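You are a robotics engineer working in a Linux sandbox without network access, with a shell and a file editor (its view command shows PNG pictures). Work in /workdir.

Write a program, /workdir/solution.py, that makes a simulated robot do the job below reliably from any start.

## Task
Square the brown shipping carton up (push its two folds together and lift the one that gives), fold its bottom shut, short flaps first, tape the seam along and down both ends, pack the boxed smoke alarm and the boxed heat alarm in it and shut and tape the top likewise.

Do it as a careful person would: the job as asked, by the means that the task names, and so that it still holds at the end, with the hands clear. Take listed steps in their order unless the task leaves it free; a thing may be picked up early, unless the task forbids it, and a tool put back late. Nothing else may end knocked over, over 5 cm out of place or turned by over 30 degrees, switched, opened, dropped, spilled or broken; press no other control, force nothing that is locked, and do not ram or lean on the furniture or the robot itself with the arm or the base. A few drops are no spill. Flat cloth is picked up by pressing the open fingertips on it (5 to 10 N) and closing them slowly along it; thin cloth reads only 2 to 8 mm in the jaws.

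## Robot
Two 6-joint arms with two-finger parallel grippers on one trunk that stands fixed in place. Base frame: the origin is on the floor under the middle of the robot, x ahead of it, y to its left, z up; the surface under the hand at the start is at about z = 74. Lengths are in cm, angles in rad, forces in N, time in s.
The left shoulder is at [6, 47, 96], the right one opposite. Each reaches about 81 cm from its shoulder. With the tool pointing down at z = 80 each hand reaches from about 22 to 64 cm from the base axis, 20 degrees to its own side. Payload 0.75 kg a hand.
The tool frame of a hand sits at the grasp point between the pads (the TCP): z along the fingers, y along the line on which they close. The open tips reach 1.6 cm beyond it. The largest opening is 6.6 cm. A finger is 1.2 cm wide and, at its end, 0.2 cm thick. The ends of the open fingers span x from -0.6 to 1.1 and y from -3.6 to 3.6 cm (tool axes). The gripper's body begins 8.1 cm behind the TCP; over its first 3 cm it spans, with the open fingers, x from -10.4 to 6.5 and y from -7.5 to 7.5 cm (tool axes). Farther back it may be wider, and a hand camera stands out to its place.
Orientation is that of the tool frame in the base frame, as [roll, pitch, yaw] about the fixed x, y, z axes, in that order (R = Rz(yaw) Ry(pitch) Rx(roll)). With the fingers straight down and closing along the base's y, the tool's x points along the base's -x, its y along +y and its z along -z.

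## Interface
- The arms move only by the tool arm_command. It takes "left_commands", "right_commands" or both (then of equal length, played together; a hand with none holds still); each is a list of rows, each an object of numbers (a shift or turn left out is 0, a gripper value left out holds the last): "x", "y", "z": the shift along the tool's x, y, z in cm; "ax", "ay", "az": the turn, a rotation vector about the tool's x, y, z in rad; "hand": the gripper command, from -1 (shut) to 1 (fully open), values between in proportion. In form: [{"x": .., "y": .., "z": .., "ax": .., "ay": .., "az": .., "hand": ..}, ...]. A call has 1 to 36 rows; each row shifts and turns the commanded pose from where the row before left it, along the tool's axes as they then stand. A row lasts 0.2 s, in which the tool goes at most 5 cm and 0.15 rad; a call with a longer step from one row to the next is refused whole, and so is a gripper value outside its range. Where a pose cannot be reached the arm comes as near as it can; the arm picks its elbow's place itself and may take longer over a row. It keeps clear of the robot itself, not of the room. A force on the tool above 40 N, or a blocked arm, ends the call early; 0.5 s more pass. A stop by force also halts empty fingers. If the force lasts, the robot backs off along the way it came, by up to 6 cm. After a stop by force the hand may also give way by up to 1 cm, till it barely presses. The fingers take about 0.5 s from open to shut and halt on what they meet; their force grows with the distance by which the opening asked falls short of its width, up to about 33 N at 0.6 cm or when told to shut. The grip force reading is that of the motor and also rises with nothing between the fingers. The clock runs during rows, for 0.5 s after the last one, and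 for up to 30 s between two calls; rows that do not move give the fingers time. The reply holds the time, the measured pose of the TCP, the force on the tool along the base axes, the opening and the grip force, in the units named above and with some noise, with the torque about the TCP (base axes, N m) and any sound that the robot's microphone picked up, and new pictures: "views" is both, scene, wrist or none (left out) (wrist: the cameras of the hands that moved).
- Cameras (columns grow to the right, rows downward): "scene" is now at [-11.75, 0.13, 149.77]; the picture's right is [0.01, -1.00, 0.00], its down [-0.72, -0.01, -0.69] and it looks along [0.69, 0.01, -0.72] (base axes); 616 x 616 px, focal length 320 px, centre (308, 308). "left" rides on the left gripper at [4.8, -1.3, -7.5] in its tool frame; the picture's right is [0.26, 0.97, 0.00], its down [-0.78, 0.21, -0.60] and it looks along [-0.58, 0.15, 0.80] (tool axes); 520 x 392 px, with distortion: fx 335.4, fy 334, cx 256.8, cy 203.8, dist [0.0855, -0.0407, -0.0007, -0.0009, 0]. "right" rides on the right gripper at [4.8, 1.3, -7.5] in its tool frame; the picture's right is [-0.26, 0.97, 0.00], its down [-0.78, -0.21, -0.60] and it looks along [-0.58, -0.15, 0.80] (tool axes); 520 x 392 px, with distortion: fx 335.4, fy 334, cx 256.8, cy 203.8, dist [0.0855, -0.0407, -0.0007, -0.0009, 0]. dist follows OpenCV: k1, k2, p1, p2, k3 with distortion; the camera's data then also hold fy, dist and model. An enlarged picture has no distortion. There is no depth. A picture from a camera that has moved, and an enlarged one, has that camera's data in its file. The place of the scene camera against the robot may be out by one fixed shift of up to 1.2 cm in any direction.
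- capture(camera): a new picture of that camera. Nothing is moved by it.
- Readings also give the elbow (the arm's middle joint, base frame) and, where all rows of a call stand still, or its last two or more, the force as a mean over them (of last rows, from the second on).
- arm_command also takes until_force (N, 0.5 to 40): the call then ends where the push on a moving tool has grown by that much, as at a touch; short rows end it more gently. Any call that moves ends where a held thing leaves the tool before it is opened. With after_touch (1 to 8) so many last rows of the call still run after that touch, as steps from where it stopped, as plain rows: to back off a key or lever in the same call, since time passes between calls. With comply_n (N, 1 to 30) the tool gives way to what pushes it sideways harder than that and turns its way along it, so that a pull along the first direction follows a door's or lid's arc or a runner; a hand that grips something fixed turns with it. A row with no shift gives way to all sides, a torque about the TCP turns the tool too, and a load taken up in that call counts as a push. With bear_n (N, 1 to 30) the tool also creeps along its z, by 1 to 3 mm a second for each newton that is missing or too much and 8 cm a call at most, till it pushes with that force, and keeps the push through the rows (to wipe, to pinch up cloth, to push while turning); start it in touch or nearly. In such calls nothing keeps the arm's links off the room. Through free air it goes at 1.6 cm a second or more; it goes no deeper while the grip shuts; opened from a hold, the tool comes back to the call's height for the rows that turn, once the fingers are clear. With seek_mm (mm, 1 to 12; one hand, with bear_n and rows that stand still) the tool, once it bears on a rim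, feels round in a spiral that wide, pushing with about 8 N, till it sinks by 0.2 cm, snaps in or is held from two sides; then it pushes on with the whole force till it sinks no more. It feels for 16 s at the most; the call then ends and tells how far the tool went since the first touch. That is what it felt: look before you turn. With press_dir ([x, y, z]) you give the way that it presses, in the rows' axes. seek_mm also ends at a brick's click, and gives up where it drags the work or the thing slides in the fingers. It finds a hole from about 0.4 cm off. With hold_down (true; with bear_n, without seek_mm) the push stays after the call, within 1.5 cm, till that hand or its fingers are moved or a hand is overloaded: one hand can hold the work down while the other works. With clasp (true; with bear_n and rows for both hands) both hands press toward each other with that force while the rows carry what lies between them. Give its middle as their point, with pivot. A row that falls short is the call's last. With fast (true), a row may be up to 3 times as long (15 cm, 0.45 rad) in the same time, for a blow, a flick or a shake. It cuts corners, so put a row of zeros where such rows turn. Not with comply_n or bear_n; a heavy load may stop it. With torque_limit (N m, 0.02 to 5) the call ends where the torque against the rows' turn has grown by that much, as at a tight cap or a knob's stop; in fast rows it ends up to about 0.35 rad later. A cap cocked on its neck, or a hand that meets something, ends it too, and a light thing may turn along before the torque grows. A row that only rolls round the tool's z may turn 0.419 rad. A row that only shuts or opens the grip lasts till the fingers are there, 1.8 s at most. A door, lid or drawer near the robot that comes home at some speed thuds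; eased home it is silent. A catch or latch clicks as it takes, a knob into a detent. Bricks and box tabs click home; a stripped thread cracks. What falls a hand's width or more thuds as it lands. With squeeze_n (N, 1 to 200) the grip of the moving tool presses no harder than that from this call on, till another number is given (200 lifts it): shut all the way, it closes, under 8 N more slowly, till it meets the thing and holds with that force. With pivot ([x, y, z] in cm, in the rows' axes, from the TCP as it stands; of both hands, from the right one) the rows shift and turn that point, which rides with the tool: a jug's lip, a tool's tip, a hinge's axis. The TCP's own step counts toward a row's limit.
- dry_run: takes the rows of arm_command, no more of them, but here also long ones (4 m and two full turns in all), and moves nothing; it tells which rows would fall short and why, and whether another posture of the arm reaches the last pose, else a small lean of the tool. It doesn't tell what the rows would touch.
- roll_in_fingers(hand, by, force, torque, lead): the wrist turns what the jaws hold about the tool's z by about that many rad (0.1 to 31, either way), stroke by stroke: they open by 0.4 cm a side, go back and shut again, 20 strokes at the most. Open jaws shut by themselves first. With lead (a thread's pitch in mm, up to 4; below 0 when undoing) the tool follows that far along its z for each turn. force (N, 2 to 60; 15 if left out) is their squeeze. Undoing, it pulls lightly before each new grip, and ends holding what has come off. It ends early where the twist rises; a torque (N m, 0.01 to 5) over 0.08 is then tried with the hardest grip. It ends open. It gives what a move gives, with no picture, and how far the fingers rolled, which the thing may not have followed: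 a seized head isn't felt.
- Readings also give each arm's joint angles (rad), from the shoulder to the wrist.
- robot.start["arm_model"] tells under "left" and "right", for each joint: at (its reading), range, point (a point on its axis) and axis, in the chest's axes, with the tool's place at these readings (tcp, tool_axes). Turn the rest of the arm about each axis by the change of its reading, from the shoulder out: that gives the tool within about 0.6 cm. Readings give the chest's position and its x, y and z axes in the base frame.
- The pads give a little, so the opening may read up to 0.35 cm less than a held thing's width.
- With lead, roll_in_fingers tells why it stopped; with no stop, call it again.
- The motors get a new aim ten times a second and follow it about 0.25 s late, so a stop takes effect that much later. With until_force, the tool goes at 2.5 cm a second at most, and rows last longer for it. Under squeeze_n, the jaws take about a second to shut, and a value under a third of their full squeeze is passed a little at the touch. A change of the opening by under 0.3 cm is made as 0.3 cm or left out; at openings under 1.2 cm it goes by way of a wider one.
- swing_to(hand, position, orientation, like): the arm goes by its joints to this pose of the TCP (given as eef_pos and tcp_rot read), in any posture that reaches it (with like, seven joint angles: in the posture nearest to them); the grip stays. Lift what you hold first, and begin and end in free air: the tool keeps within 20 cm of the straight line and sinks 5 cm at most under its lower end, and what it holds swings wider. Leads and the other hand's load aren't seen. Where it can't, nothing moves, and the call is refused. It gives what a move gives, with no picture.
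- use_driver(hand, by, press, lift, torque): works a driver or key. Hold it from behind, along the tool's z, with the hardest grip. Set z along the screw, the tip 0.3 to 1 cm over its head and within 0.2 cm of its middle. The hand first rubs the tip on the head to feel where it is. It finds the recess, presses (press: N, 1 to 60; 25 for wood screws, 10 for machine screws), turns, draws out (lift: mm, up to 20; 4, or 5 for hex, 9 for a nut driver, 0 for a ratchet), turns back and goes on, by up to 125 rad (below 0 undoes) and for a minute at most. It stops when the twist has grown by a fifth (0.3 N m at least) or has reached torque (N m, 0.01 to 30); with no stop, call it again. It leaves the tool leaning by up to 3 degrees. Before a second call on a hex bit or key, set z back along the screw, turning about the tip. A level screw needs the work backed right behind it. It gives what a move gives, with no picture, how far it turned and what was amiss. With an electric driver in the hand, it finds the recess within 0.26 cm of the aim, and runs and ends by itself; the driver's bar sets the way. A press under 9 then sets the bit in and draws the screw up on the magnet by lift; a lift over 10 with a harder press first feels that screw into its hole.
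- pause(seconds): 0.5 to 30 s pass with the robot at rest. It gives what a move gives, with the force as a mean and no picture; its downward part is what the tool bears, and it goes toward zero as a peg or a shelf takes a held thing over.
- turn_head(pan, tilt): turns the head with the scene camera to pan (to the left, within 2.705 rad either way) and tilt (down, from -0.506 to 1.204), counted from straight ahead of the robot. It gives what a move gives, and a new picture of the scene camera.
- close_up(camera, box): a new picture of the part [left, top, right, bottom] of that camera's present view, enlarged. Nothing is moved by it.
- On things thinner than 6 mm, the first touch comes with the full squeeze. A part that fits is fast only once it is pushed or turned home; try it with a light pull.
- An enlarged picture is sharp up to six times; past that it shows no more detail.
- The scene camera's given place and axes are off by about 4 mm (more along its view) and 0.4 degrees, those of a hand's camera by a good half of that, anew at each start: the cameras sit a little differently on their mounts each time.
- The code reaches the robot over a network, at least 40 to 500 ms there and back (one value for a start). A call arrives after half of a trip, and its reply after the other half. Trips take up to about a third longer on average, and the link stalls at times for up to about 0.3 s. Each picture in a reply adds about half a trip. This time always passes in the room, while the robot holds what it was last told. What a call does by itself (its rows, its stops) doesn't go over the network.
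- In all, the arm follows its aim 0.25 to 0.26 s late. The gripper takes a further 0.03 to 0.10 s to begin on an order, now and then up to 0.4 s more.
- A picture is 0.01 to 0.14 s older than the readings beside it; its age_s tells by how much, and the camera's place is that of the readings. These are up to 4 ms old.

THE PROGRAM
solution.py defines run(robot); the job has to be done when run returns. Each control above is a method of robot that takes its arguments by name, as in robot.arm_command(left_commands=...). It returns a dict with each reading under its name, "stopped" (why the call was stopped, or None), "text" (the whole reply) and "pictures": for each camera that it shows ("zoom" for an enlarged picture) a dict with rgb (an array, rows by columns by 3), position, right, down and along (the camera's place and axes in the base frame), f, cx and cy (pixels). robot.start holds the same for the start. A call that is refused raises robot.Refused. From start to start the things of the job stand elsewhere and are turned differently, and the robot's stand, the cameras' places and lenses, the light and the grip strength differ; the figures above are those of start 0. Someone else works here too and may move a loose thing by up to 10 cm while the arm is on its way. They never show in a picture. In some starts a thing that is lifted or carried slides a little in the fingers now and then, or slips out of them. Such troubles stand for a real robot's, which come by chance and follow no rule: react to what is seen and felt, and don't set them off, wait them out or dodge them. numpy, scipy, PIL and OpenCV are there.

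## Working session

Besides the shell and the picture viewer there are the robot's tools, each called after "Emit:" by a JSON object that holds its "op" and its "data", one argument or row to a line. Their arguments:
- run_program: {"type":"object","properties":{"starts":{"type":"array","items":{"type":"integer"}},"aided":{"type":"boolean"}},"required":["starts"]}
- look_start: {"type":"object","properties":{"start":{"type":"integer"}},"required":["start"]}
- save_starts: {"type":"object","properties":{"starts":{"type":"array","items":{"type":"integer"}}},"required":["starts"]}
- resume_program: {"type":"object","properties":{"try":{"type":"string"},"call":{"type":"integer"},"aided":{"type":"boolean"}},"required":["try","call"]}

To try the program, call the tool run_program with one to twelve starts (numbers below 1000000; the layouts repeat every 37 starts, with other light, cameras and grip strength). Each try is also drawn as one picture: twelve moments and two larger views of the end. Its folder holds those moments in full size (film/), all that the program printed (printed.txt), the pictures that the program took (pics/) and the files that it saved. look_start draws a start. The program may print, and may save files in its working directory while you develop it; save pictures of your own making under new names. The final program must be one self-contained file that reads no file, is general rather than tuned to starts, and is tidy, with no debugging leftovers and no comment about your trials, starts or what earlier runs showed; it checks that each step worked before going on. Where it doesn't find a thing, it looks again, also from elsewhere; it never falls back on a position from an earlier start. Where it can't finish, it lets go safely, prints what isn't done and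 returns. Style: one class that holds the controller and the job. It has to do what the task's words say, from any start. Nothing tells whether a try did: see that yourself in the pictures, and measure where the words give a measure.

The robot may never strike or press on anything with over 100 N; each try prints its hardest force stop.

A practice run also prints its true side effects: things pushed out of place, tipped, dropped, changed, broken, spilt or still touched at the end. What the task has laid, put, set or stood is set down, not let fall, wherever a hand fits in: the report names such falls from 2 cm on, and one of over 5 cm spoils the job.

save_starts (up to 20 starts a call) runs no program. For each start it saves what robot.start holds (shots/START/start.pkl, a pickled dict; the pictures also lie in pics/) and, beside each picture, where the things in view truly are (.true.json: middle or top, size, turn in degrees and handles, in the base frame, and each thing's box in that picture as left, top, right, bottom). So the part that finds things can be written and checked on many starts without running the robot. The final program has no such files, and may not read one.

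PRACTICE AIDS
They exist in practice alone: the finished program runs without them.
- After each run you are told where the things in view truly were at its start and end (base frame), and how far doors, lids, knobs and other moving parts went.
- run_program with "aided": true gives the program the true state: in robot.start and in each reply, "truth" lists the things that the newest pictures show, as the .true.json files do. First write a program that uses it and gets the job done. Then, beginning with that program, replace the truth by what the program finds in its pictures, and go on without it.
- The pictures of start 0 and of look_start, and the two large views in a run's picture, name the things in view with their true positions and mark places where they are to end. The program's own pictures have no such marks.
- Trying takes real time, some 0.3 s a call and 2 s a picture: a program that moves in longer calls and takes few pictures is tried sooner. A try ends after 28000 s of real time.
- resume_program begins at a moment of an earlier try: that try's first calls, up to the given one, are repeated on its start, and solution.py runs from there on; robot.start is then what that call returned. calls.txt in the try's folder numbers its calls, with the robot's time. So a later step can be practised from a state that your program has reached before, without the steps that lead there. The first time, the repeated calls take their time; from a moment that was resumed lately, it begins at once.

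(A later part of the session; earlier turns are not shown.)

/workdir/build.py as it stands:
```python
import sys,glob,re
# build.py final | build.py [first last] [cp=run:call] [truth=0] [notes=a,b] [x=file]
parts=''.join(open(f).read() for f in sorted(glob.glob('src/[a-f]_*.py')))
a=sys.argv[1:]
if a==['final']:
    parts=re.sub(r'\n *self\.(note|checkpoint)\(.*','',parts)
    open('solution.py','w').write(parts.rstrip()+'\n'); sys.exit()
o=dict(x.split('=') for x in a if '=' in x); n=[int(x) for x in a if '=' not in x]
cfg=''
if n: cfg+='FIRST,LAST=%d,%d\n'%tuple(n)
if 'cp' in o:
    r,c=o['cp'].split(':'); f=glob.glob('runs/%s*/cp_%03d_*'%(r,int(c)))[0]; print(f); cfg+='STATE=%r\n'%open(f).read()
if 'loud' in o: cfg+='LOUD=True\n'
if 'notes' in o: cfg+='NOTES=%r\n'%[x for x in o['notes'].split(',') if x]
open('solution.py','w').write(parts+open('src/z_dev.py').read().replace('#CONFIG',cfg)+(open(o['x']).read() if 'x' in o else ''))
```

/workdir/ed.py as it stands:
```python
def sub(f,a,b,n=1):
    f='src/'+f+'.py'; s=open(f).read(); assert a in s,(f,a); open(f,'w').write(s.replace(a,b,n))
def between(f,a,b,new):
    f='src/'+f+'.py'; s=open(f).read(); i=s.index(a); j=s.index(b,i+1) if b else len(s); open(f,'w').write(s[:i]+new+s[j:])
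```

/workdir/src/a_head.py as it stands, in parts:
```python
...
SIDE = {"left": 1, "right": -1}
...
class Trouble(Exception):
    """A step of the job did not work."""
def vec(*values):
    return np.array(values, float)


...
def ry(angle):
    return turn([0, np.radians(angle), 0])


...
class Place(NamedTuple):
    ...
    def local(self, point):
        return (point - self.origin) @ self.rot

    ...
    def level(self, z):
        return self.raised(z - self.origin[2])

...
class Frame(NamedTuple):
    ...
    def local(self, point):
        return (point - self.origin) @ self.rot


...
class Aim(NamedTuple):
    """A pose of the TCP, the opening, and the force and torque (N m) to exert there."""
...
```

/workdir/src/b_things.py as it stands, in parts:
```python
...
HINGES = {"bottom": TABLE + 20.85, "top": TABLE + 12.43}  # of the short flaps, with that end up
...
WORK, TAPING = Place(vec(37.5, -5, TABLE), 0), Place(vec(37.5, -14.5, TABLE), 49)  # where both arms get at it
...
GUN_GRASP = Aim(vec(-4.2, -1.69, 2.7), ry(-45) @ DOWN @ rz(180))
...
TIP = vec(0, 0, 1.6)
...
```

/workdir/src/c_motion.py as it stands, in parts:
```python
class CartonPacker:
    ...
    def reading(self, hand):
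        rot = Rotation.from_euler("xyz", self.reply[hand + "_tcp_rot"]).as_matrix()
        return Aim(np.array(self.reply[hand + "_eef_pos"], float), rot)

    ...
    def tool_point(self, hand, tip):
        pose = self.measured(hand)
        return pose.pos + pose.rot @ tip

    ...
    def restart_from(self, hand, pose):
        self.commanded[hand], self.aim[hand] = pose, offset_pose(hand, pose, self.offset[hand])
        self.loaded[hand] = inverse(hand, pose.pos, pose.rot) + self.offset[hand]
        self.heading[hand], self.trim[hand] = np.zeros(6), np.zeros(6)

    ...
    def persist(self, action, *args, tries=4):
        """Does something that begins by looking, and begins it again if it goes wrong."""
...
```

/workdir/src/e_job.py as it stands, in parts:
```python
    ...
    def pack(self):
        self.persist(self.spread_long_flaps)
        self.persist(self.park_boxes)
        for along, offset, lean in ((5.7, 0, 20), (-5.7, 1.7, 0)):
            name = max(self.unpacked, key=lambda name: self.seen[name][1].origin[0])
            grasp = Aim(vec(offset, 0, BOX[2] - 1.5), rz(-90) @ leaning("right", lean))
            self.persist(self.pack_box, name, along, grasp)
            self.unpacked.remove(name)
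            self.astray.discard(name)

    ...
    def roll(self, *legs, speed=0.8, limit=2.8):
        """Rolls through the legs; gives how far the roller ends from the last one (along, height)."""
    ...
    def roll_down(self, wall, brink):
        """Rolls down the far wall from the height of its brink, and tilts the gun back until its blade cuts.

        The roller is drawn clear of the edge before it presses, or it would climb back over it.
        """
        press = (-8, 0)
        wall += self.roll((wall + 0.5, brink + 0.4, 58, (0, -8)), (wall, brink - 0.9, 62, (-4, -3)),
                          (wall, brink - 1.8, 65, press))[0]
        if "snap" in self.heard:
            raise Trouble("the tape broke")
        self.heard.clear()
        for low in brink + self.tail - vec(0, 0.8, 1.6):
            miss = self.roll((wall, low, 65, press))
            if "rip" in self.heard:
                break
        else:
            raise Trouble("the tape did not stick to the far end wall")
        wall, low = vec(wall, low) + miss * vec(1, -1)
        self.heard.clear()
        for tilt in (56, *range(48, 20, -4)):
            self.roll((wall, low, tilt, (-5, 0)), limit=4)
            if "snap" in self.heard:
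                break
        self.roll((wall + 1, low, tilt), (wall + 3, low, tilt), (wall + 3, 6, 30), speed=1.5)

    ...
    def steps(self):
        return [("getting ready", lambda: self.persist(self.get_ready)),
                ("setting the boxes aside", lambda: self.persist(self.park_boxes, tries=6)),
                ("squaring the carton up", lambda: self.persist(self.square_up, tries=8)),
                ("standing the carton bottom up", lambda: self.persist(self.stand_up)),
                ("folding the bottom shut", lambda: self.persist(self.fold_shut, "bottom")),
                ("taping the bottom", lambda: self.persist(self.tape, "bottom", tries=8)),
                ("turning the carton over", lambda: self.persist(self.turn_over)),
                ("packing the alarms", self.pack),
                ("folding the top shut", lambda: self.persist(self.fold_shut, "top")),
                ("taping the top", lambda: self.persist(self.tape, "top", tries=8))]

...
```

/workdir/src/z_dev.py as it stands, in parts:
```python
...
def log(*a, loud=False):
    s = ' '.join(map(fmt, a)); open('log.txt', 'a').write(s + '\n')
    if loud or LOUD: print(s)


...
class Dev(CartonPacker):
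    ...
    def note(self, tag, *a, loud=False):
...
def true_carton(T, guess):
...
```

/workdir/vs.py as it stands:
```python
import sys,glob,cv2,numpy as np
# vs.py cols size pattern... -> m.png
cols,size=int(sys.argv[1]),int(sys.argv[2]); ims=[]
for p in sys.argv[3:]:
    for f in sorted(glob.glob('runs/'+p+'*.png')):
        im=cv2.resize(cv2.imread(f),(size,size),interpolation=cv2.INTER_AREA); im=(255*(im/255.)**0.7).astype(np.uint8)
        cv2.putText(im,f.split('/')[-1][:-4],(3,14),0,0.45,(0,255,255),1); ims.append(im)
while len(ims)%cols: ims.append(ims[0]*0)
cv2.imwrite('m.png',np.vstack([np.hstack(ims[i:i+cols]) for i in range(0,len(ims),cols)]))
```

```bash
cd /workdir && cut -c1-120 runs/161_start134/log.txt | grep -v "q down\|arrival"; python3 - <<'EOF'
import glob,json
fs=sorted(glob.glob('/workdir/runs/155_start134/pics/*.json'))
print([f.split('/')[-1][:-5] for f in fs][60:125])
EOF
```

```text
306 begin  | (37.7 -13.7 88.9|50) wall 90 B 90 90 90 90 T - - 2 -
307 seen carton (38.3 -13.6 94.8|52) 0.92 57.70  ERR 0.56 0.09 1.4 | (37.7 -13.7 88.9|50) wall 90 B 90 90 90 90 T - - 2 
310 still (38.3 -13.6 94.8|52) (38.2 -13.5 94.8|52) 510.05 510.60 0.76  
311 held shut [-0.2   7.53  0.58]  
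313 seen tape gun (43.6 -62.9 74.0|4) 0.92  
314 seen carton (38.0 -13.8 94.8|52) 0.66 58.02  ERR 0.38 0.25 1.5 | (37.6 -14.1 88.9|50) wall 90 B 90 90 90 90 T 0 - 5 
319 still (43.6 -62.9 74.0|4) (43.6 -62.9 74.0|4) 107.27 107.30 0.92  
327 gun held [-4.99 -1.69  2.54] [ 0.  -8.1  0. ] 0.43  
334 roll [-13.4  -4.7  -5. ] [0.31 0.32 0.14] rip 
335 roll [-13.1  -1.5  -5. ] [ 0.02  0.21 -0.08] rip 
336 roll [-12.9   0.   -5. ] [-0.03  0.11 -0.08] rip 
337 roll [-12.9   0.4  -5. ] [0.08 0.24 0.07]  
338 roll [-12.9   0.8  -5. ] [0.51 1.05 0.52] rip 
339 roll [-12.9   1.2  -5. ] [1.25 4.66 0.59]  
340 roll [-9.7  1.6 -5. ] [ 0.    0.15 -0.21] rip 
341 roll [-2.5  1.4 -5. ] [-0.06  0.09 -0.03] rip, rip 
341 on top  
346 roll [ 9.5  1.3 35. ] [-0.02 -0.93  0.02] rip, rip, rip, rip 
347 roll [11.4  1.4 50. ] [ 0.01 -1.13  0.07]  
348 roll [12.2  1.4 56. ] [ 0.1  -0.95  0.09] rip 
349 roll [12.7  1.4 56. ] [ 0.11 -1.05  0.07]  
350 roll [13.2  1.4 56. ] [ 0.05 -0.56 -0.11]  
351 roll [13.7  1.4 56. ] [-0.13  0.35 -2.05]  
351 far edge  
352 roll [13.3 -1.3 65. ] [ 0.21 -0.96 -0.13] rip 
353 roll [12.3 -4.2 65. ] [ 0.39 -0.19  0.04] rip 
354 roll [12.1 -4.2 56. ] [ 0.22 -0.28 -0.14]  
355 roll [12.1 -4.2 48. ] [ 0.17 -0.27 -0.41] snap 
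356 roll [15.1  6.  30. ] [ 0.03 -0.16 -0.64]  
374 seen carton (38.2 -13.7 94.8|52) 0.91 58.31  ERR 0.44 0.25 1.1 | (37.8 -13.9 88.9|51) wall 90 B 90 90 90 90 T - - 4 
375 taped 0.54  
377 seen tape gun (43.2 -62.8 74.0|4) 0.92  
378 end  | (37.8 -13.9 88.9|51) wall 90 B 90 90 90 90 T - - 4 -
['265_scene', '266_zoom', '267_scene', '268_zoom', '269_scene', '270_zoom', '271_scene', '272_zoom', '273_scene', '274_zoom', '275_zoom', '281_zoom', '291_zoom', '346_zoom', '349_zoom', '351_scene', '352_zoom', '353_zoom', '358_zoom', '367_zoom', '418_zoom', '422_zoom', '428_zoom', '431_zoom', '433_scene', '434_zoom', '435_zoom', '440_zoom', '448_zoom', '508_zoom', '511_zoom', '517_zoom', '520_zoom', '523_scene', '524_zoom', '525_zoom', '530_zoom', '537_zoom', '582_zoom', '588_zoom', '591_zoom', '593_scene', '594_zoom', '595_scene', '596_zoom', '597_scene', '598_zoom', '599_scene', '600_zoom', '601_scene', '602_zoom', '603_zoom', '608_zoom', '615_zoom', '664_zoom', '665_zoom', '666_scene', '667_zoom', '668_zoom', '671_zoom', '677_zoom', '681_zoom', '684_zoom', '692_zoom', '696_zoom']
```

```bash
cd /workdir && python3 vs.py 3 500 155_start134/pics/346 155_start134/pics/428 155_start134/pics/517 155_start134/pics/588 155_start134/pics/665 155_start134/pics/275
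```

```text
(no output)
```

View /workdir/m.png

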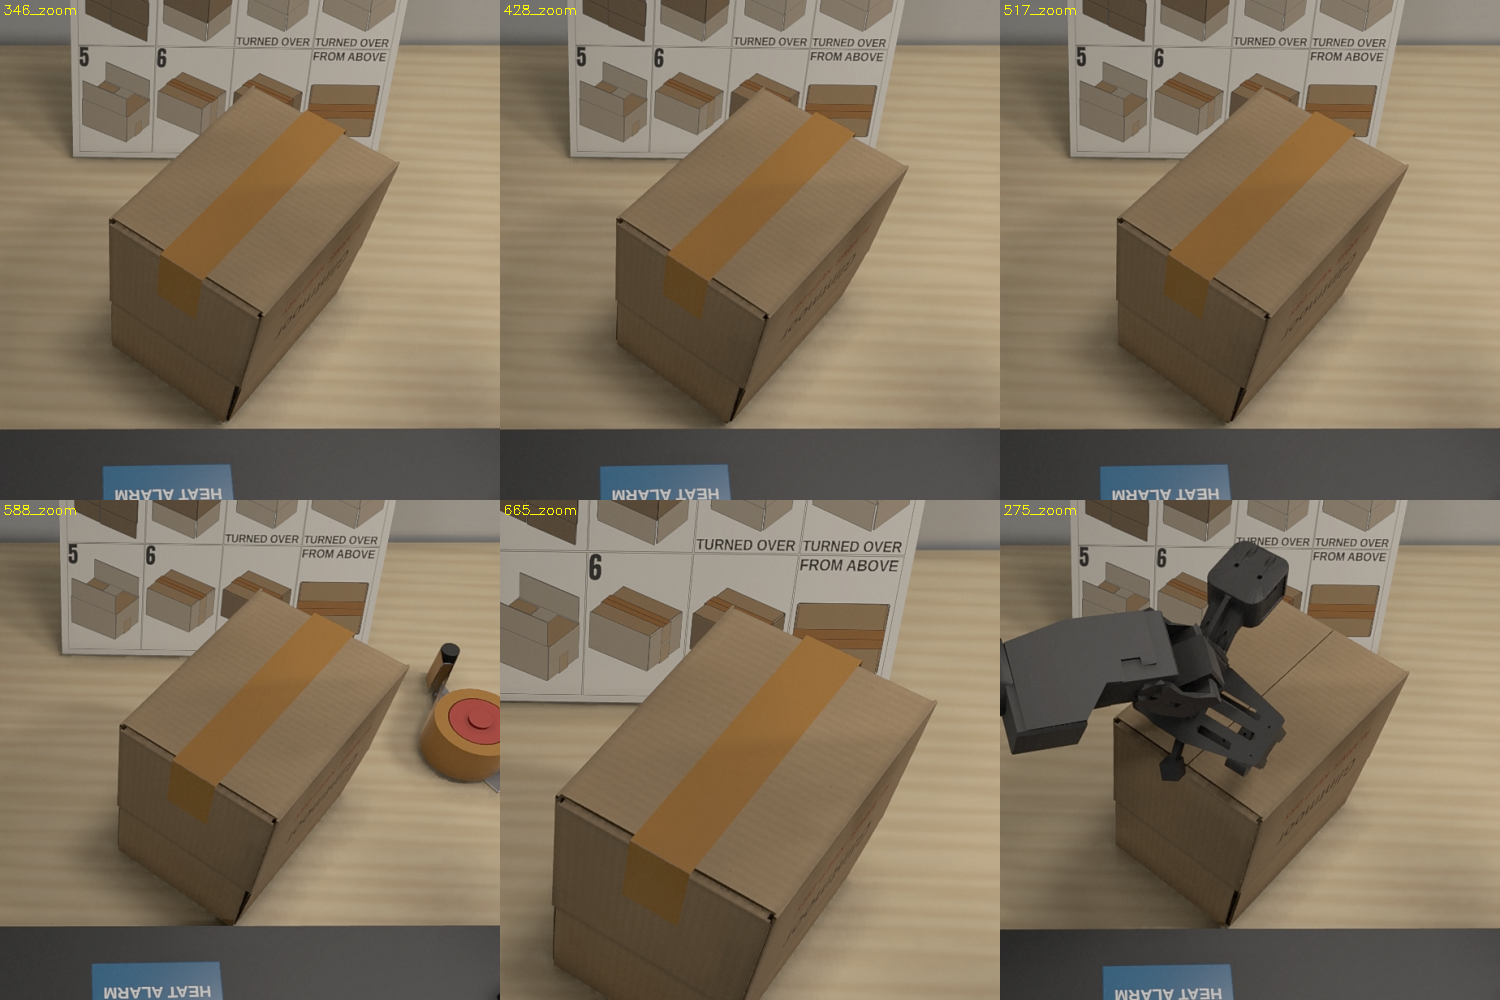

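```bash
cd /workdir && cat > x15.py <<'EOF'
def custom(job):
    for h in SIDE: job.restart_from(h, job.reading(h)); job.jaw[h] = None
    job.carton = TAPING.level(HINGES['bottom'])
    log(job.reply['text'][:900], loud=True)
    job.note('begin', loud=True)
    K = true_carton(job.robot.T, job.carton).level(HINGES['bottom'])
    job.gun_grasp = Aim(vec(-5.05,-1.69,2.53), ry(-7.5) @ GUN_GRASP.rot)
    log('roller', K.local(job.tool_point('right', job.roller)), 'left', K.local(job.tool_point('left', TIP)), job.robot.T.get('red tape gun'), loud=True)
    job.robot.capture(camera='right'); job.robot.capture(camera='left')
EOF
python3 build.py cp=159_start134:195 x=x15.py notes=begin
```

```text
runs/159_start134/cp_195_5_taping_the_bottom.b64
```

Emit:
{"op": "resume_program", "data": {
  "try": "155_start134",
  "call": 280,
  "aided": true
}}

```text
start 134: the program ran to its end; ended at 501 s after 4 calls; force stops 0; side effects: shipper back bottom is still touched; sh gun is still touched; sh smoke is still touched; sh heat is still touched; picture: runs/162_start134/film.png
truly, at the start (base frame, cm): boxed smoke alarm middle [34.6, 9.2, 79.2], turned 108.0 degrees; brown shipping carton inside top [34.7, -17.2, 82.8], turned -73.0 degrees; boxed heat alarm middle [55.4, 6.4, 79.2], turned -167.0 degrees; brown shipping carton back wall middle [45.2, -31.8, 75.2], turned to 178.0 degrees (shut 90.0, open 0.0); brown shipping carton back bottom flap middle [35.0, -34.9, 75.2], turned to 0.0 degrees (shut 90.0, open 0.0); brown shipping carton front bottom flap middle [30.0, -18.6, 74.2], turned to 0.0 degrees (shut 90.0, open 0.0); brown shipping carton left wall middle [39.2, -12.2, 74.9], turned to 2.0 degrees (shut 90.0, open 0.0); brown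 shipping carton left bottom flap middle [29.4, -15.2, 74.9], turned to 0.0 degrees (shut 90.0, open 0.0); brown shipping carton back top flap middle [55.3, -28.6, 75.2], turned to 0.0 degrees (shut 90.0, open 0.0); brown shipping carton front top flap middle [50.4, -12.4, 74.2], turned to 0.0 degrees (shut 90.0, open 0.0); brown shipping carton left top flap middle [48.9, -9.1, 74.9], turned to 0.0 degrees (shut 90.0, open 0.0); carton leaflet middle [73.7, -15.4, 87.3], turned -91.0 degrees
truly, at the end (base frame, cm): brown shipping carton middle [32.0, -20.9, 88.9], turned -40.0 degrees; boxed smoke alarm middle [-6.2, -3.6, 88.5], turned 90.0 degrees; brown shipping carton inside top [37.5, -14.2, 94.6], turned -40.0 degrees; boxed heat alarm middle [6.8, -4.0, 88.5], turned 91.0 degrees; brown shipping carton back bottom flap middle [40.3, -10.9, 95.2], turned to 90.3 degrees (shut 90.0, open 0.0); red tape gun middle [19.9, 0.0, 99.9], turned -49.0 degrees; brown shipping carton left bottom flap middle [31.5, -9.2, 94.8], turned to 90.0 degrees (shut 90.0, open 0.0); brown shipping carton back wall middle [43.1, -7.6, 88.9], turned to 90.1 degrees (shut 90.0, open 0.0); brown shipping carton front bottom flap middle [34.7, -17.6, 95.2], turned to 90.1 degrees (shut 90.0, open 0.0); brown shipping carton left wall middle [28.2, -6.4, 88.9], turned to 89.9 degrees (shut 90.0, open 0.0); brown shipping carton back top flap middle [43.1, -7.6, 78.3], turned to 0.1 degrees (shut 90.0, open 0.0); brown shipping carton right wall middle [46.9, -22.1, 88.9], turned to 89.9 degrees (shut 90.0, open 0.0); brown shipping carton left top flap middle [28.2, -6.4, 78.7], turned to 0.0 degrees (shut 90.0, open 0.0); brown shipping carton front top flap middle [32.0, -20.8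, 78.3], turned to 1.0 degrees (shut 90.0, open 0.0); carton leaflet middle [73.7, -15.4, 87.3], turned -91.0 degrees
truly, parts that move: brown shipping carton back wall turns from 90 (shut) to 0 (open) degrees: 178 at the start, 45 to 178 on the way, 90.1 at the end; brown shipping carton back bottom flap turns from 90 (shut) to 0 (open) degrees: 0 at the start, -5 to 90.3 on the way, 90.3 at the end; brown shipping carton front bottom flap turns from 90 (shut) to 0 (open) degrees: 0 at the start, -2.3 to 90.3 on the way, 90.1 at the end; brown shipping carton left wall turns from 90 (shut) to 0 (open) degrees: 2 at the start, 2 to 135 on the way, 89.9 at the end; brown shipping carton left bottom flap turns from 90 (shut) to 0 (open) degrees: 0 at the start, 0 to 102.5 on the way, 90 at the end; brown shipping carton back top flap turns from 90 (shut) to 0 (open) degrees: 0 at the start, -0.7 to 4.5 on the way, 0.1 at the end; brown shipping carton front top flap turns from 90 (shut) to 0 (open) degrees: 0 at the start, -0.1 to 3.6 on the way, 1 at the end; brown shipping carton left top flap turns from 90 (shut) to 0 (open) degrees: 0 at the start, 0 to 0 on the way, 0 at the end
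time: 499.7
left_eef_pos: [38.76, -6.15, 97.53]
left_tcp_rot: [-3.114, 0.724, 1.401]
left_force: [4.5, -3.5, 12.2]
left_ft_torque: [0.05, 0.14, -0.14]
left_gripper_width: 0.0
left_grasp_force: 17.6
left_joint angles: [0.846, 0.695, 0.0, 0.969, 0.644, 1.093, -1.096]
left_elbow: [21.79, 29.18, 115.2]
right_eef_pos: [17.07, 4.84, 101.7]
right_tcp_rot: [-1.897, 0.225, -1.691]
right_force: [-9.5, 24.9, -5.0]
right_ft_torque: [0.68, 0.67, -0.23]
right_gripper_width: 2.52
right_grasp_force: 21.4
right_joint angles: [1.719, 0.71, 0.0, 1.093, -1.215, 1.677, 0.52]
right_elbow: [2.41, -23.21, 114.9]
right joints allow a turn about the tool's z of: [2.443, -3.491]
chest position: [-0.04, 0.01, 96.0]
chest axes: [[1.0, 0.0, 0.0002], [0.0, 1.0, 0.0], [-0.0002, 0.0, 1.0]]
head pan, tilt: [0.002, 1.098]
197 begin  | (37.5 -14.2 88.9|50) wall 90 B 90 - 90 90 T 0 - 1 0 gun x -2.6 tilt 95
roller [ 0.25 11.79 -4.15] left [5.98 3.63 1.09] {'name': 'red tape gun', 'centre': [19.9, 0.0, 99.9], 'size': [30.7, 12.5, 5.8], 'yaw': -49.0, 'tilt': 95, 'foot_top_z': [85.8, 113.9], 'handles': [[14.3, 6.6, 103.7]]}
```

```bash
cd /workdir; cat lat.py x11.py; python3 vs.py 3 500 162_start134/pics/
```

```text
import sys,glob,re
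for f in sorted(glob.glob('runs/%s*/log.txt'%sys.argv[1])):
    L=open(f).read().split('\n'); s=''
    for i,l in enumerate(L):
        m=re.search(r'gun held \[(.*?)\] \[(.*?)\]',l)
        if m: g=m[1].split(); s='%s g %s %s %s |'%(f.split('/')[1][4:],g[0],g[2],m[2].split()[1])
        m=re.match(r'\d+ roll \[(.*?)\] \[(.*?)\](.*)',l)
        t=re.search(r'TRUE (\S+) (\S+) tilt (\S+) X (\S+)',L[i+1]) if m else None
        snd=''.join({'rip':'r','snap':'S'}.get(x.strip(),'') for x in m[3].split(',')) if m else ''
        if t and m[1].split()[2] in ('-5.','35.','50.','65.'): s+=' %+.1f'%float(t[4])+(':%s'%t[2] if m[1].split()[2]=='65.' or float(m[1].split()[1])==-4.7 else '')+snd[:1]*(len(snd)>0)
        elif m and 'S' in snd: s+=' '+snd
        if re.match(r'\d+ (retry|taped)',l): print(s,'|',l[4:50]); s=''
def true_roller(job):
    job.look(job.carton.origin, 32)
    t = job.robot.T.get('red tape gun')
    if not t or 'handles' not in t: return 'no gun'
    K = true_carton(job.robot.T, job.carton); K = Place(vec(*K.origin[:2], job.carton.origin[2]), K.yaw)
    c, h = K.local(np.array(t['centre'])), K.local(np.array(t['handles'][0]))
    d = (h - c)[1:]; tilt = np.degrees(np.arctan2(d[0], d[1])) - np.degrees(np.arctan2(1.69, 9.38))
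    r = c + rx(-tilt) @ vec(0, 5.15, -14.3)
    return 'TRUE %.2f %.2f tilt %.0f X %.2f c %.2f' % (r[1], r[2], tilt, c[0] + (c[0] - h[0]) * 1.52, c[0])


def logged_roll(job, *legs, **kw):
    try: return CartonPacker.roll(job, *legs, **kw)
    finally:
        l = legs[-1]
        if l[2] in (65, 35, 50) or l[1] in (TAIL, -1.5) or l[3:] in (((1, -8),), ((-5, 0),)): log('   ', true_roller(job))
Dev.roll = logged_roll
```

View /workdir/m.png

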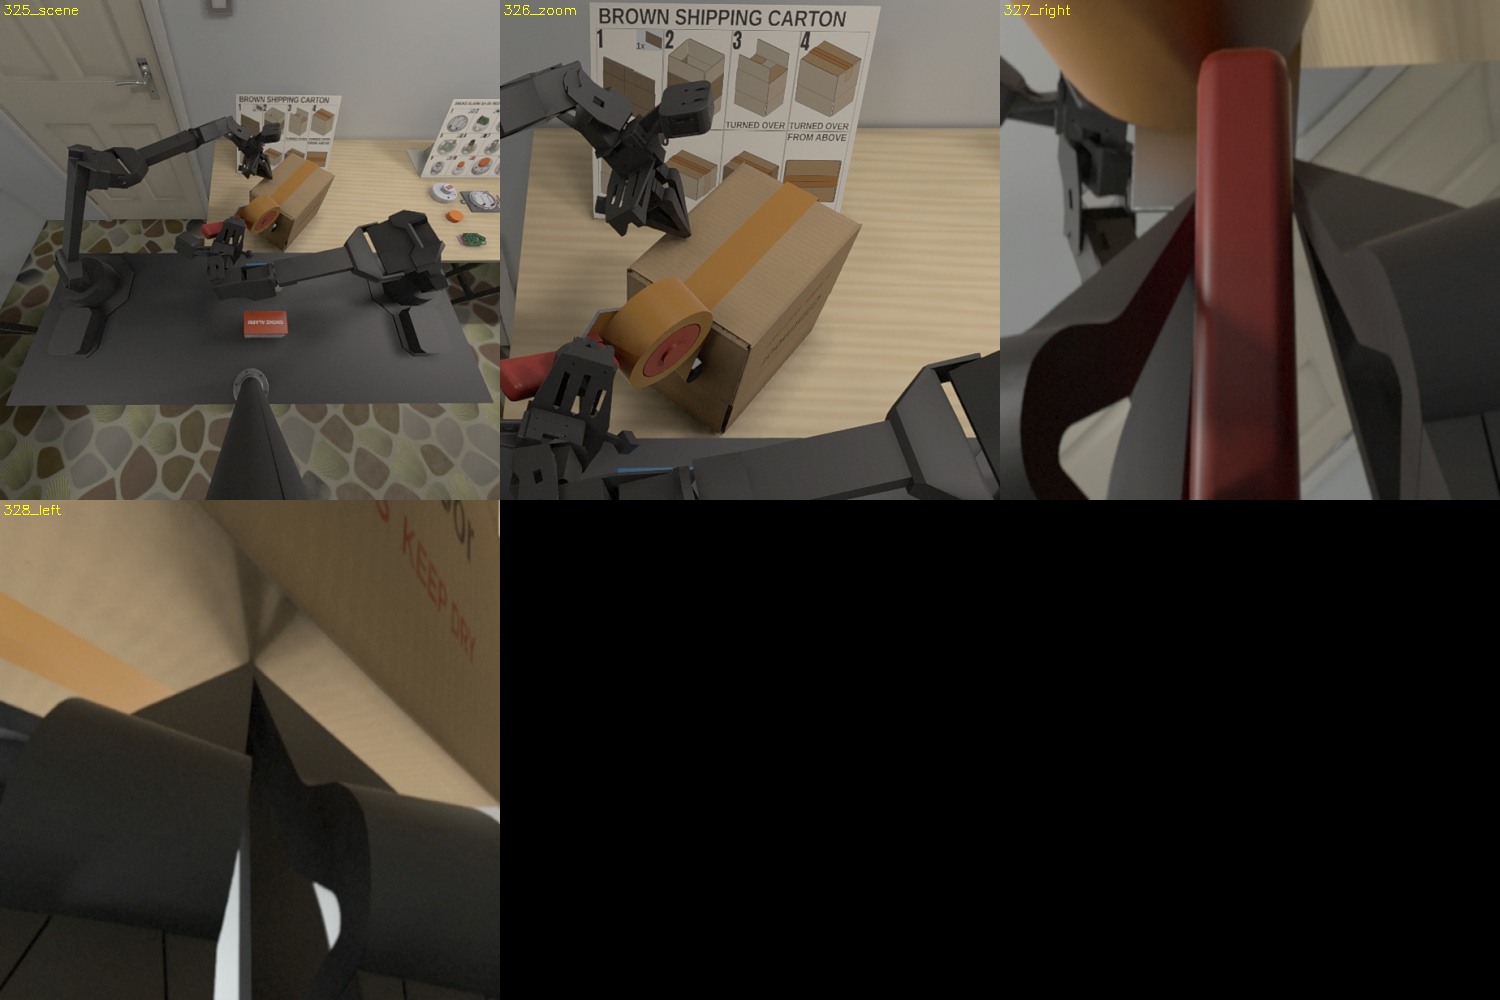

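```bash
cd /workdir && python3 - <<'EOF'
import glob,re,collections
C=collections.Counter(); ex={}
for f in sorted(glob.glob('runs/1[3-9]*/log.txt')):
    L=open(f).read().split('\n')
    for i,l in enumerate(L):
        if 'far edge' in l:
            seq=[]
            for x in L[i+1:i+14]:
                m=re.match(r'\d+ roll \[(.*?)\] \[(.*?)\](.*)',x)
                if m and m[1].split()[2]=='65.': seq.append(''.join({'rip':'r','snap':'S'}.get(y.strip(),'') for y in m[3].split(',')) or '-')
                elif m or 'retry' in x: break
            end=next((x for x in L[i+1:] if re.match(r'\d+ (retry|taped)',x)),'')
            k=(' '.join(seq), 'taped' if 'taped' in end and float(end.split()[2])>0.17 else ' '.join(end.split()[1:9]))
            C[k]+=1; ex[k]=f.split('/')[1]
for k,n in C.most_common(): print(n,k,ex[k])
EOF
```

```text
171 ('r r', 'taped') 161_start134
8 ('r - r', 'taped') 147_start97
7 ('r r', 'retry tape a thing slipped out of the') 159_start146
5 ('r rSr', 'taped') 139_start90
4 ('', 'taped') 142_start109
2 ('r', 'retry tape the roller left its track |') 140_start105
2 ('S', 'retry tape the roller left its track |') 139_start105
2 ('r - - r', 'taped') 147_start113
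1 ('r rSr', 'retry tape a pose was out of reach') 134_start90
1 ('rS', 'retry tape the roller left its track |') 139_start105
1 ('r r', 'taped 0.11') 147_start105
1 ('r r', 'taped 0.14') 147_start105
1 ('r - - - Sr', 'taped') 147_start110
1 ('r Sr', 'taped') 154_start98
```

```bash
cd /workdir && cat > /tmp/p3.py <<'EOF'
import sys
sys.path.insert(0,'/workdir')
from ed import *
sub('e_job','''        press = (-8, 0)
        wall += self.roll((wall + 0.5, brink + 0.4, 58, (0, -8)), (wall, brink - 0.9, 62, (-4, -3)),
                          (wall, brink - 1.8, 65, press))[0]
        if "snap" in self.heard:
            raise Trouble("the tape broke")
        self.heard.clear()
        for low in brink + self.tail - vec(0, 0.8, 1.6):
            miss = self.roll((wall, low, 65, press))
            if "rip" in self.heard:
                break
        else:
            raise Trouble("the tape did not stick to the far end wall")
''','''        press, rips = (-8, 0), self.heard.count("rip")
        wall += self.roll((wall + 0.5, brink + 0.4, 58, (0, -8)), (wall, brink - 0.9, 62, (-4, -3)),
                          (wall, brink - 1.8, 65, press))[0]
        if "snap" in self.heard:
            raise Trouble("the tape broke")
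        for low in brink + self.tail - vec(0, 0.8, 1.6):
            miss = self.roll((wall, low, 65, press))
            if self.heard.count("rip") > rips + 1:
                break
''')
sub('e_job','self.persist(self.park_boxes, tries=6)','self.persist(self.park_boxes, tries=8)')
sub('e_job','self.persist(self.pack_box, name, along, grasp)','self.persist(self.pack_box, name, along, grasp, tries=8)')
EOF
python3 /tmp/p3.py; grep -n "heard" src/*.py | grep -v z_dev
```

```text
src/c_motion.py:23:        self.heard = []
src/c_motion.py:83:            self.heard += re.findall("rip|snap", "".join(re.findall("heard:.*", self.reply["text"])))
src/e_job.py:700:        self.heard.clear()
src/e_job.py:707:            if self.heard[-2:] == ["rip", "rip"]:
src/e_job.py:718:        self.heard.clear()
src/e_job.py:743:        press, rips = (-8, 0), self.heard.count("rip")
src/e_job.py:746:        if "snap" in self.heard:
src/e_job.py:750:            if self.heard.count("rip") > rips + 1:
src/e_job.py:753:        self.heard.clear()
src/e_job.py:756:            if "snap" in self.heard:
```

```bash
cd /workdir; python3 build.py notes=x
```

```text
(no output)
```

Emit:
{"op": "run_program", "data": {
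  "starts": [148,149,150,151,152,153,154,155,156,157,158,159],
  "aided": true
}}

```text
start 148: the program ran to its end; ended at 905 s after 488 calls; force stops 0; side effects: none; picture: runs/163_start148/film.png
truly, at the start (base frame, cm): boxed smoke alarm middle [31.4, 16.4, 79.2], turned 143.0 degrees; brown shipping carton inside top [33.3, -10.5, 82.8], turned -90.0 degrees; boxed heat alarm middle [49.1, 19.3, 79.2], turned 123.0 degrees; brown shipping carton left bottom flap middle [28.8, -7.0, 74.9], turned to 0.0 degrees (shut 90.0, open 0.0); brown shipping carton front bottom flap middle [28.4, -10.5, 74.2], turned to 0.0 degrees (shut 90.0, open 0.0); brown shipping carton back bottom flap middle [28.4, -27.5, 75.2], turned to 0.0 degrees (shut 90.0, open 0.0); brown shipping carton left wall middle [39.0, -7.0, 74.9], turned to 2.0 degrees (shut 90.0, open 0.0); brown shipping carton back wall middle [39.0, -27.5, 75.2], turned to 178.0 degrees (shut 90.0, open 0.0); brown shipping carton left top flap middle [49.2, -7.0, 74.9], turned to 0.0 degrees (shut 90.0, open 0.0); brown shipping carton front top flap middle [49.6, -10.5, 74.2], turned to 0.0 degrees (shut 90.0, open 0.0); brown shipping carton back top flap middle [49.6, -27.5, 75.2], turned to 0.0 degrees (shut 90.0, open 0.0)
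truly, at the end (base frame, cm): brown shipping carton middle [43.2, -8.2, 80.5], turned -41.0 degrees; brown shipping carton back top flap middle [34.7, -18.1, 86.8], turned to 90.2 degrees (shut 90.0, open 0.0); brown shipping carton right top flap middle [43.5, -20.0, 86.4], turned to 89.9 degrees (shut 90.0, open 0.0); brown shipping carton back wall middle [31.8, -21.4, 80.5], turned to 90.1 degrees (shut 90.0, open 0.0); brown shipping carton front top flap middle [40.4, -11.5, 86.8], turned to 90.2 degrees (shut 90.0, open 0.0); brown shipping carton right wall middle [46.7, -22.8, 80.5], turned to 89.9 degrees (shut 90.0, open 0.0); brown shipping carton left top flap middle [31.6, -9.7, 86.4], turned to 89.9 degrees (shut 90.0, open 0.0); red tape gun middle [43.2, -54.2, 76.9], turned 0.0 degrees
truly, parts that move: brown shipping carton left bottom flap turns from 90 (shut) to 0 (open) degrees: 0 at the start, 0 to 100.1 on the way, 89.7 at the end; brown shipping carton front bottom flap turns from 90 (shut) to 0 (open) degrees: 0 at the start, -4.5 to 90.3 on the way, 90 at the end; brown shipping carton back bottom flap turns from 90 (shut) to 0 (open) degrees: 0 at the start, -7.2 to 90.3 on the way, 90 at the end; brown shipping carton left wall turns from 90 (shut) to 0 (open) degrees: 2 at the start, 2 to 135 on the way, 89.9 at the end; brown shipping carton back wall turns from 90 (shut) to 0 (open) degrees: 178 at the start, 45 to 178 on the way, 90.1 at the end; brown shipping carton left top flap turns from 90 (shut) to 0 (open) degrees: 0 at the start, 0 to 97.9 on the way, 89.9 at the end; brown shipping carton front top flap turns from 90 (shut) to 0 (open) degrees: 0 at the start, -11.2 to 90.2 on the way, 90.2 at the end; brown shipping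 carton back top flap turns from 90 (shut) to 0 (open) degrees: 0 at the start, -8.3 to 90.3 on the way, 90.2 at the end
488 end  | (37.5 -14.8 80.5|49) wall - B - - - 90 T 90 90 90 90

start 149: the program ran to its end; ended at 902 s after 476 calls; force stops 0; side effects: none; picture: runs/163_start149/film.png
truly, at the start (base frame, cm): brown shipping carton middle [47.3, -5.0, 74.2], turned -95.0 degrees; boxed smoke alarm middle [50.3, 18.6, 79.2], turned -113.0 degrees; brown shipping carton inside top [41.6, -4.5, 82.8], turned -95.0 degrees; boxed heat alarm middle [39.5, 30.4, 79.2], turned -177.0 degrees; brown shipping carton front bottom flap middle [36.7, -4.1, 74.2], turned to 0.0 degrees (shut 90.0, open 0.0); brown shipping carton left bottom flap middle [37.4, -0.6, 74.9], turned to 0.0 degrees (shut 90.0, open 0.0); brown shipping carton back bottom flap middle [35.2, -21.0, 75.2], turned to 0.0 degrees (shut 90.0, open 0.0); brown shipping carton left wall middle [47.6, -1.5, 74.9], turned to 2.0 degrees (shut 90.0, open 0.0); brown shipping carton back wall middle [45.8, -21.9, 75.2], turned to 178.0 degrees (shut 90.0, open 0.0); brown shipping carton left top flap middle [57.8, -2.5, 74.9], turned to 0.0 degrees (shut 90.0, open 0.0); brown shipping carton front top flap middle [57.9, -6.0, 74.2], turned to 0.0 degrees (shut 90.0, open 0.0); brown shipping carton back top flap middle [56.4, -22.9, 75.2], turned to 0.0 degrees (shut 90.0, open 0.0)
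truly, at the end (base frame, cm): brown shipping carton middle [43.2, -8.2, 80.5], turned -43.0 degrees; brown shipping carton back top flap middle [34.3, -17.7, 86.8], turned to 90.1 degrees (shut 90.0, open 0.0); brown shipping carton right top flap middle [43.0, -19.9, 86.4], turned to 90.0 degrees (shut 90.0, open 0.0); brown shipping carton back wall middle [31.3, -20.9, 80.5], turned to 90.2 degrees (shut 90.0, open 0.0); brown shipping carton right wall middle [46.1, -22.9, 80.5], turned to 89.8 degrees (shut 90.0, open 0.0); brown shipping carton front top flap middle [40.2, -11.3, 86.8], turned to 90.3 degrees (shut 90.0, open 0.0); brown shipping carton left top flap middle [31.5, -9.1, 86.4], turned to 90.0 degrees (shut 90.0, open 0.0); red tape gun middle [48.2, -43.3, 76.9], turned 12.0 degrees
truly, parts that move: brown shipping carton front bottom flap turns from 90 (shut) to 0 (open) degrees: 0 at the start, -4.4 to 90.3 on the way, 90 at the end; brown shipping carton left bottom flap turns from 90 (shut) to 0 (open) degrees: 0 at the start, 0 to 101.8 on the way, 89.7 at the end; brown shipping carton back bottom flap turns from 90 (shut) to 0 (open) degrees: 0 at the start, -3.6 to 90.3 on the way, 90 at the end; brown shipping carton left wall turns from 90 (shut) to 0 (open) degrees: 2 at the start, 2 to 135 on the way, 89.8 at the end; brown shipping carton back wall turns from 90 (shut) to 0 (open) degrees: 178 at the start, 45 to 178 on the way, 90.2 at the end; brown shipping carton left top flap turns from 90 (shut) to 0 (open) degrees: 0 at the start, -0.3 to 97.9 on the way, 90 at the end; brown shipping carton front top flap turns from 90 (shut) to 0 (open) degrees: 0 at the start, -6.9 to 90.3 on the way, 90.3 at the end; brown shipping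 carton back top flap turns from 90 (shut) to 0 (open) degrees: 0 at the start, -6.6 to 90.3 on the way, 90.1 at the end
476 end  | (37.2 -14.5 80.5|47) wall - B - - - 90 T 90 90 90 90

start 150: the program ran to its end; ended at 927 s after 528 calls; force stops 0; side effects: none; picture: runs/163_start150/film.png
truly, at the start (base frame, cm): brown shipping carton middle [41.0, -12.9, 74.2], turned -94.0 degrees; boxed smoke alarm middle [37.1, 12.1, 79.2], turned 104.0 degrees; brown shipping carton inside top [35.3, -12.4, 82.8], turned -94.0 degrees; boxed heat alarm middle [48.4, 7.0, 79.2], turned 112.0 degrees; brown shipping carton back wall middle [39.7, -29.8, 75.2], turned to 178.0 degrees (shut 90.0, open 0.0); brown shipping carton back bottom flap middle [29.1, -29.0, 75.2], turned to 0.0 degrees (shut 90.0, open 0.0); brown shipping carton front bottom flap middle [30.4, -12.1, 74.2], turned to 0.0 degrees (shut 90.0, open 0.0); brown shipping carton left bottom flap middle [31.0, -8.6, 74.9], turned to 0.0 degrees (shut 90.0, open 0.0); brown shipping carton left wall middle [41.2, -9.4, 74.9], turned to 2.0 degrees (shut 90.0, open 0.0); brown shipping carton back top flap middle [50.3, -30.6, 75.2], turned to 0.0 degrees (shut 90.0, open 0.0); brown shipping carton front top flap middle [51.6, -13.6, 74.2], turned to 0.0 degrees (shut 90.0, open 0.0); brown shipping carton left top flap middle [51.5, -10.1, 74.9], turned to 0.0 degrees (shut 90.0, open 0.0); carton leaflet middle [73.4, -24.6, 87.3], turned -106.0 degrees
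truly, at the end (base frame, cm): brown shipping carton middle [43.4, -8.1, 80.5], turned -43.0 degrees; boxed smoke alarm middle [41.9, -18.7, 79.9], turned 131.0 degrees; boxed heat alarm middle [34.0, -10.4, 79.9], turned 131.0 degrees; brown shipping carton back top flap middle [34.6, -17.7, 86.8], turned to 90.0 degrees (shut 90.0, open 0.0); brown shipping carton right top flap middle [43.3, -19.9, 86.4], turned to 89.8 degrees (shut 90.0, open 0.0); brown shipping carton back wall middle [31.6, -20.9, 80.5], turned to 90.1 degrees (shut 90.0, open 0.0); brown shipping carton front top flap middle [40.5, -11.3, 86.8], turned to 90.0 degrees (shut 90.0, open 0.0); brown shipping carton right wall middle [46.4, -22.8, 80.5], turned to 89.9 degrees (shut 90.0, open 0.0); brown shipping carton left top flap middle [31.8, -9.1, 86.4], turned to 89.8 degrees (shut 90.0, open 0.0)
truly, parts that move: brown shipping carton back wall turns from 90 (shut) to 0 (open) degrees: 178 at the start, 45 to 178 on the way, 90.1 at the end; brown shipping carton back bottom flap turns from 90 (shut) to 0 (open) degrees: 0 at the start, -5.4 to 90.3 on the way, 90 at the end; brown shipping carton front bottom flap turns from 90 (shut) to 0 (open) degrees: 0 at the start, -2.7 to 90.3 on the way, 90 at the end; brown shipping carton left bottom flap turns from 90 (shut) to 0 (open) degrees: 0 at the start, 0 to 99.7 on the way, 89.7 at the end; brown shipping carton left wall turns from 90 (shut) to 0 (open) degrees: 2 at the start, 2 to 135 on the way, 89.9 at the end; brown shipping carton back top flap turns from 90 (shut) to 0 (open) degrees: 0 at the start, -7.1 to 90.3 on the way, 90 at the end; brown shipping carton front top flap turns from 90 (shut) to 0 (open) degrees: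 0 at the start, -11.1 to 90.1 on the way, 90 at the end; brown shipping carton left top flap turns from 90 (shut) to 0 (open) degrees: 0 at the start, -0.3 to 97.8 on the way, 89.8 at the end
127 retry square_up the carton did not open  |  [35.9 -0.3 74.9] [ 37.6 -20.8  75.2] wall 2 B 0 - 0 0 T 0 - 0 0
528 end  | (37.5 -14.5 80.5|47) wall - B - - - 90 T 90 90 90 90

start 151: the program ran to its end; ended at 841 s after 475 calls; force stops 0; side effects: none; picture: runs/163_start151/film.png
truly, at the start (base frame, cm): brown shipping carton middle [39.5, -11.6, 74.2], turned -80.0 degrees; boxed smoke alarm middle [28.8, 9.6, 79.2], turned -124.0 degrees; brown shipping carton inside top [33.9, -12.7, 82.8], turned -80.0 degrees; boxed heat alarm middle [42.1, 13.9, 79.2], turned -58.0 degrees; brown shipping carton left bottom flap middle [28.8, -10.0, 74.9], turned to 0.0 degrees (shut 90.0, open 0.0); brown shipping carton front bottom flap middle [29.1, -13.6, 74.2], turned to 0.0 degrees (shut 90.0, open 0.0); brown shipping carton left wall middle [38.9, -8.2, 74.9], turned to 2.0 degrees (shut 90.0, open 0.0); brown shipping carton back bottom flap middle [32.2, -30.3, 75.2], turned to 0.0 degrees (shut 90.0, open 0.0); brown shipping carton left top flap middle [49.0, -6.3, 74.9], turned to 0.0 degrees (shut 90.0, open 0.0); brown shipping carton back wall middle [42.6, -28.3, 75.2], turned to 178.0 degrees (shut 90.0, open 0.0); brown shipping carton front top flap middle [50.0, -9.7, 74.2], turned to 0.0 degrees (shut 90.0, open 0.0); brown shipping carton back top flap middle [53.1, -26.4, 75.2], turned to 0.0 degrees (shut 90.0, open 0.0); carton leaflet middle [69.8, -7.0, 87.3], turned -77.0 degrees
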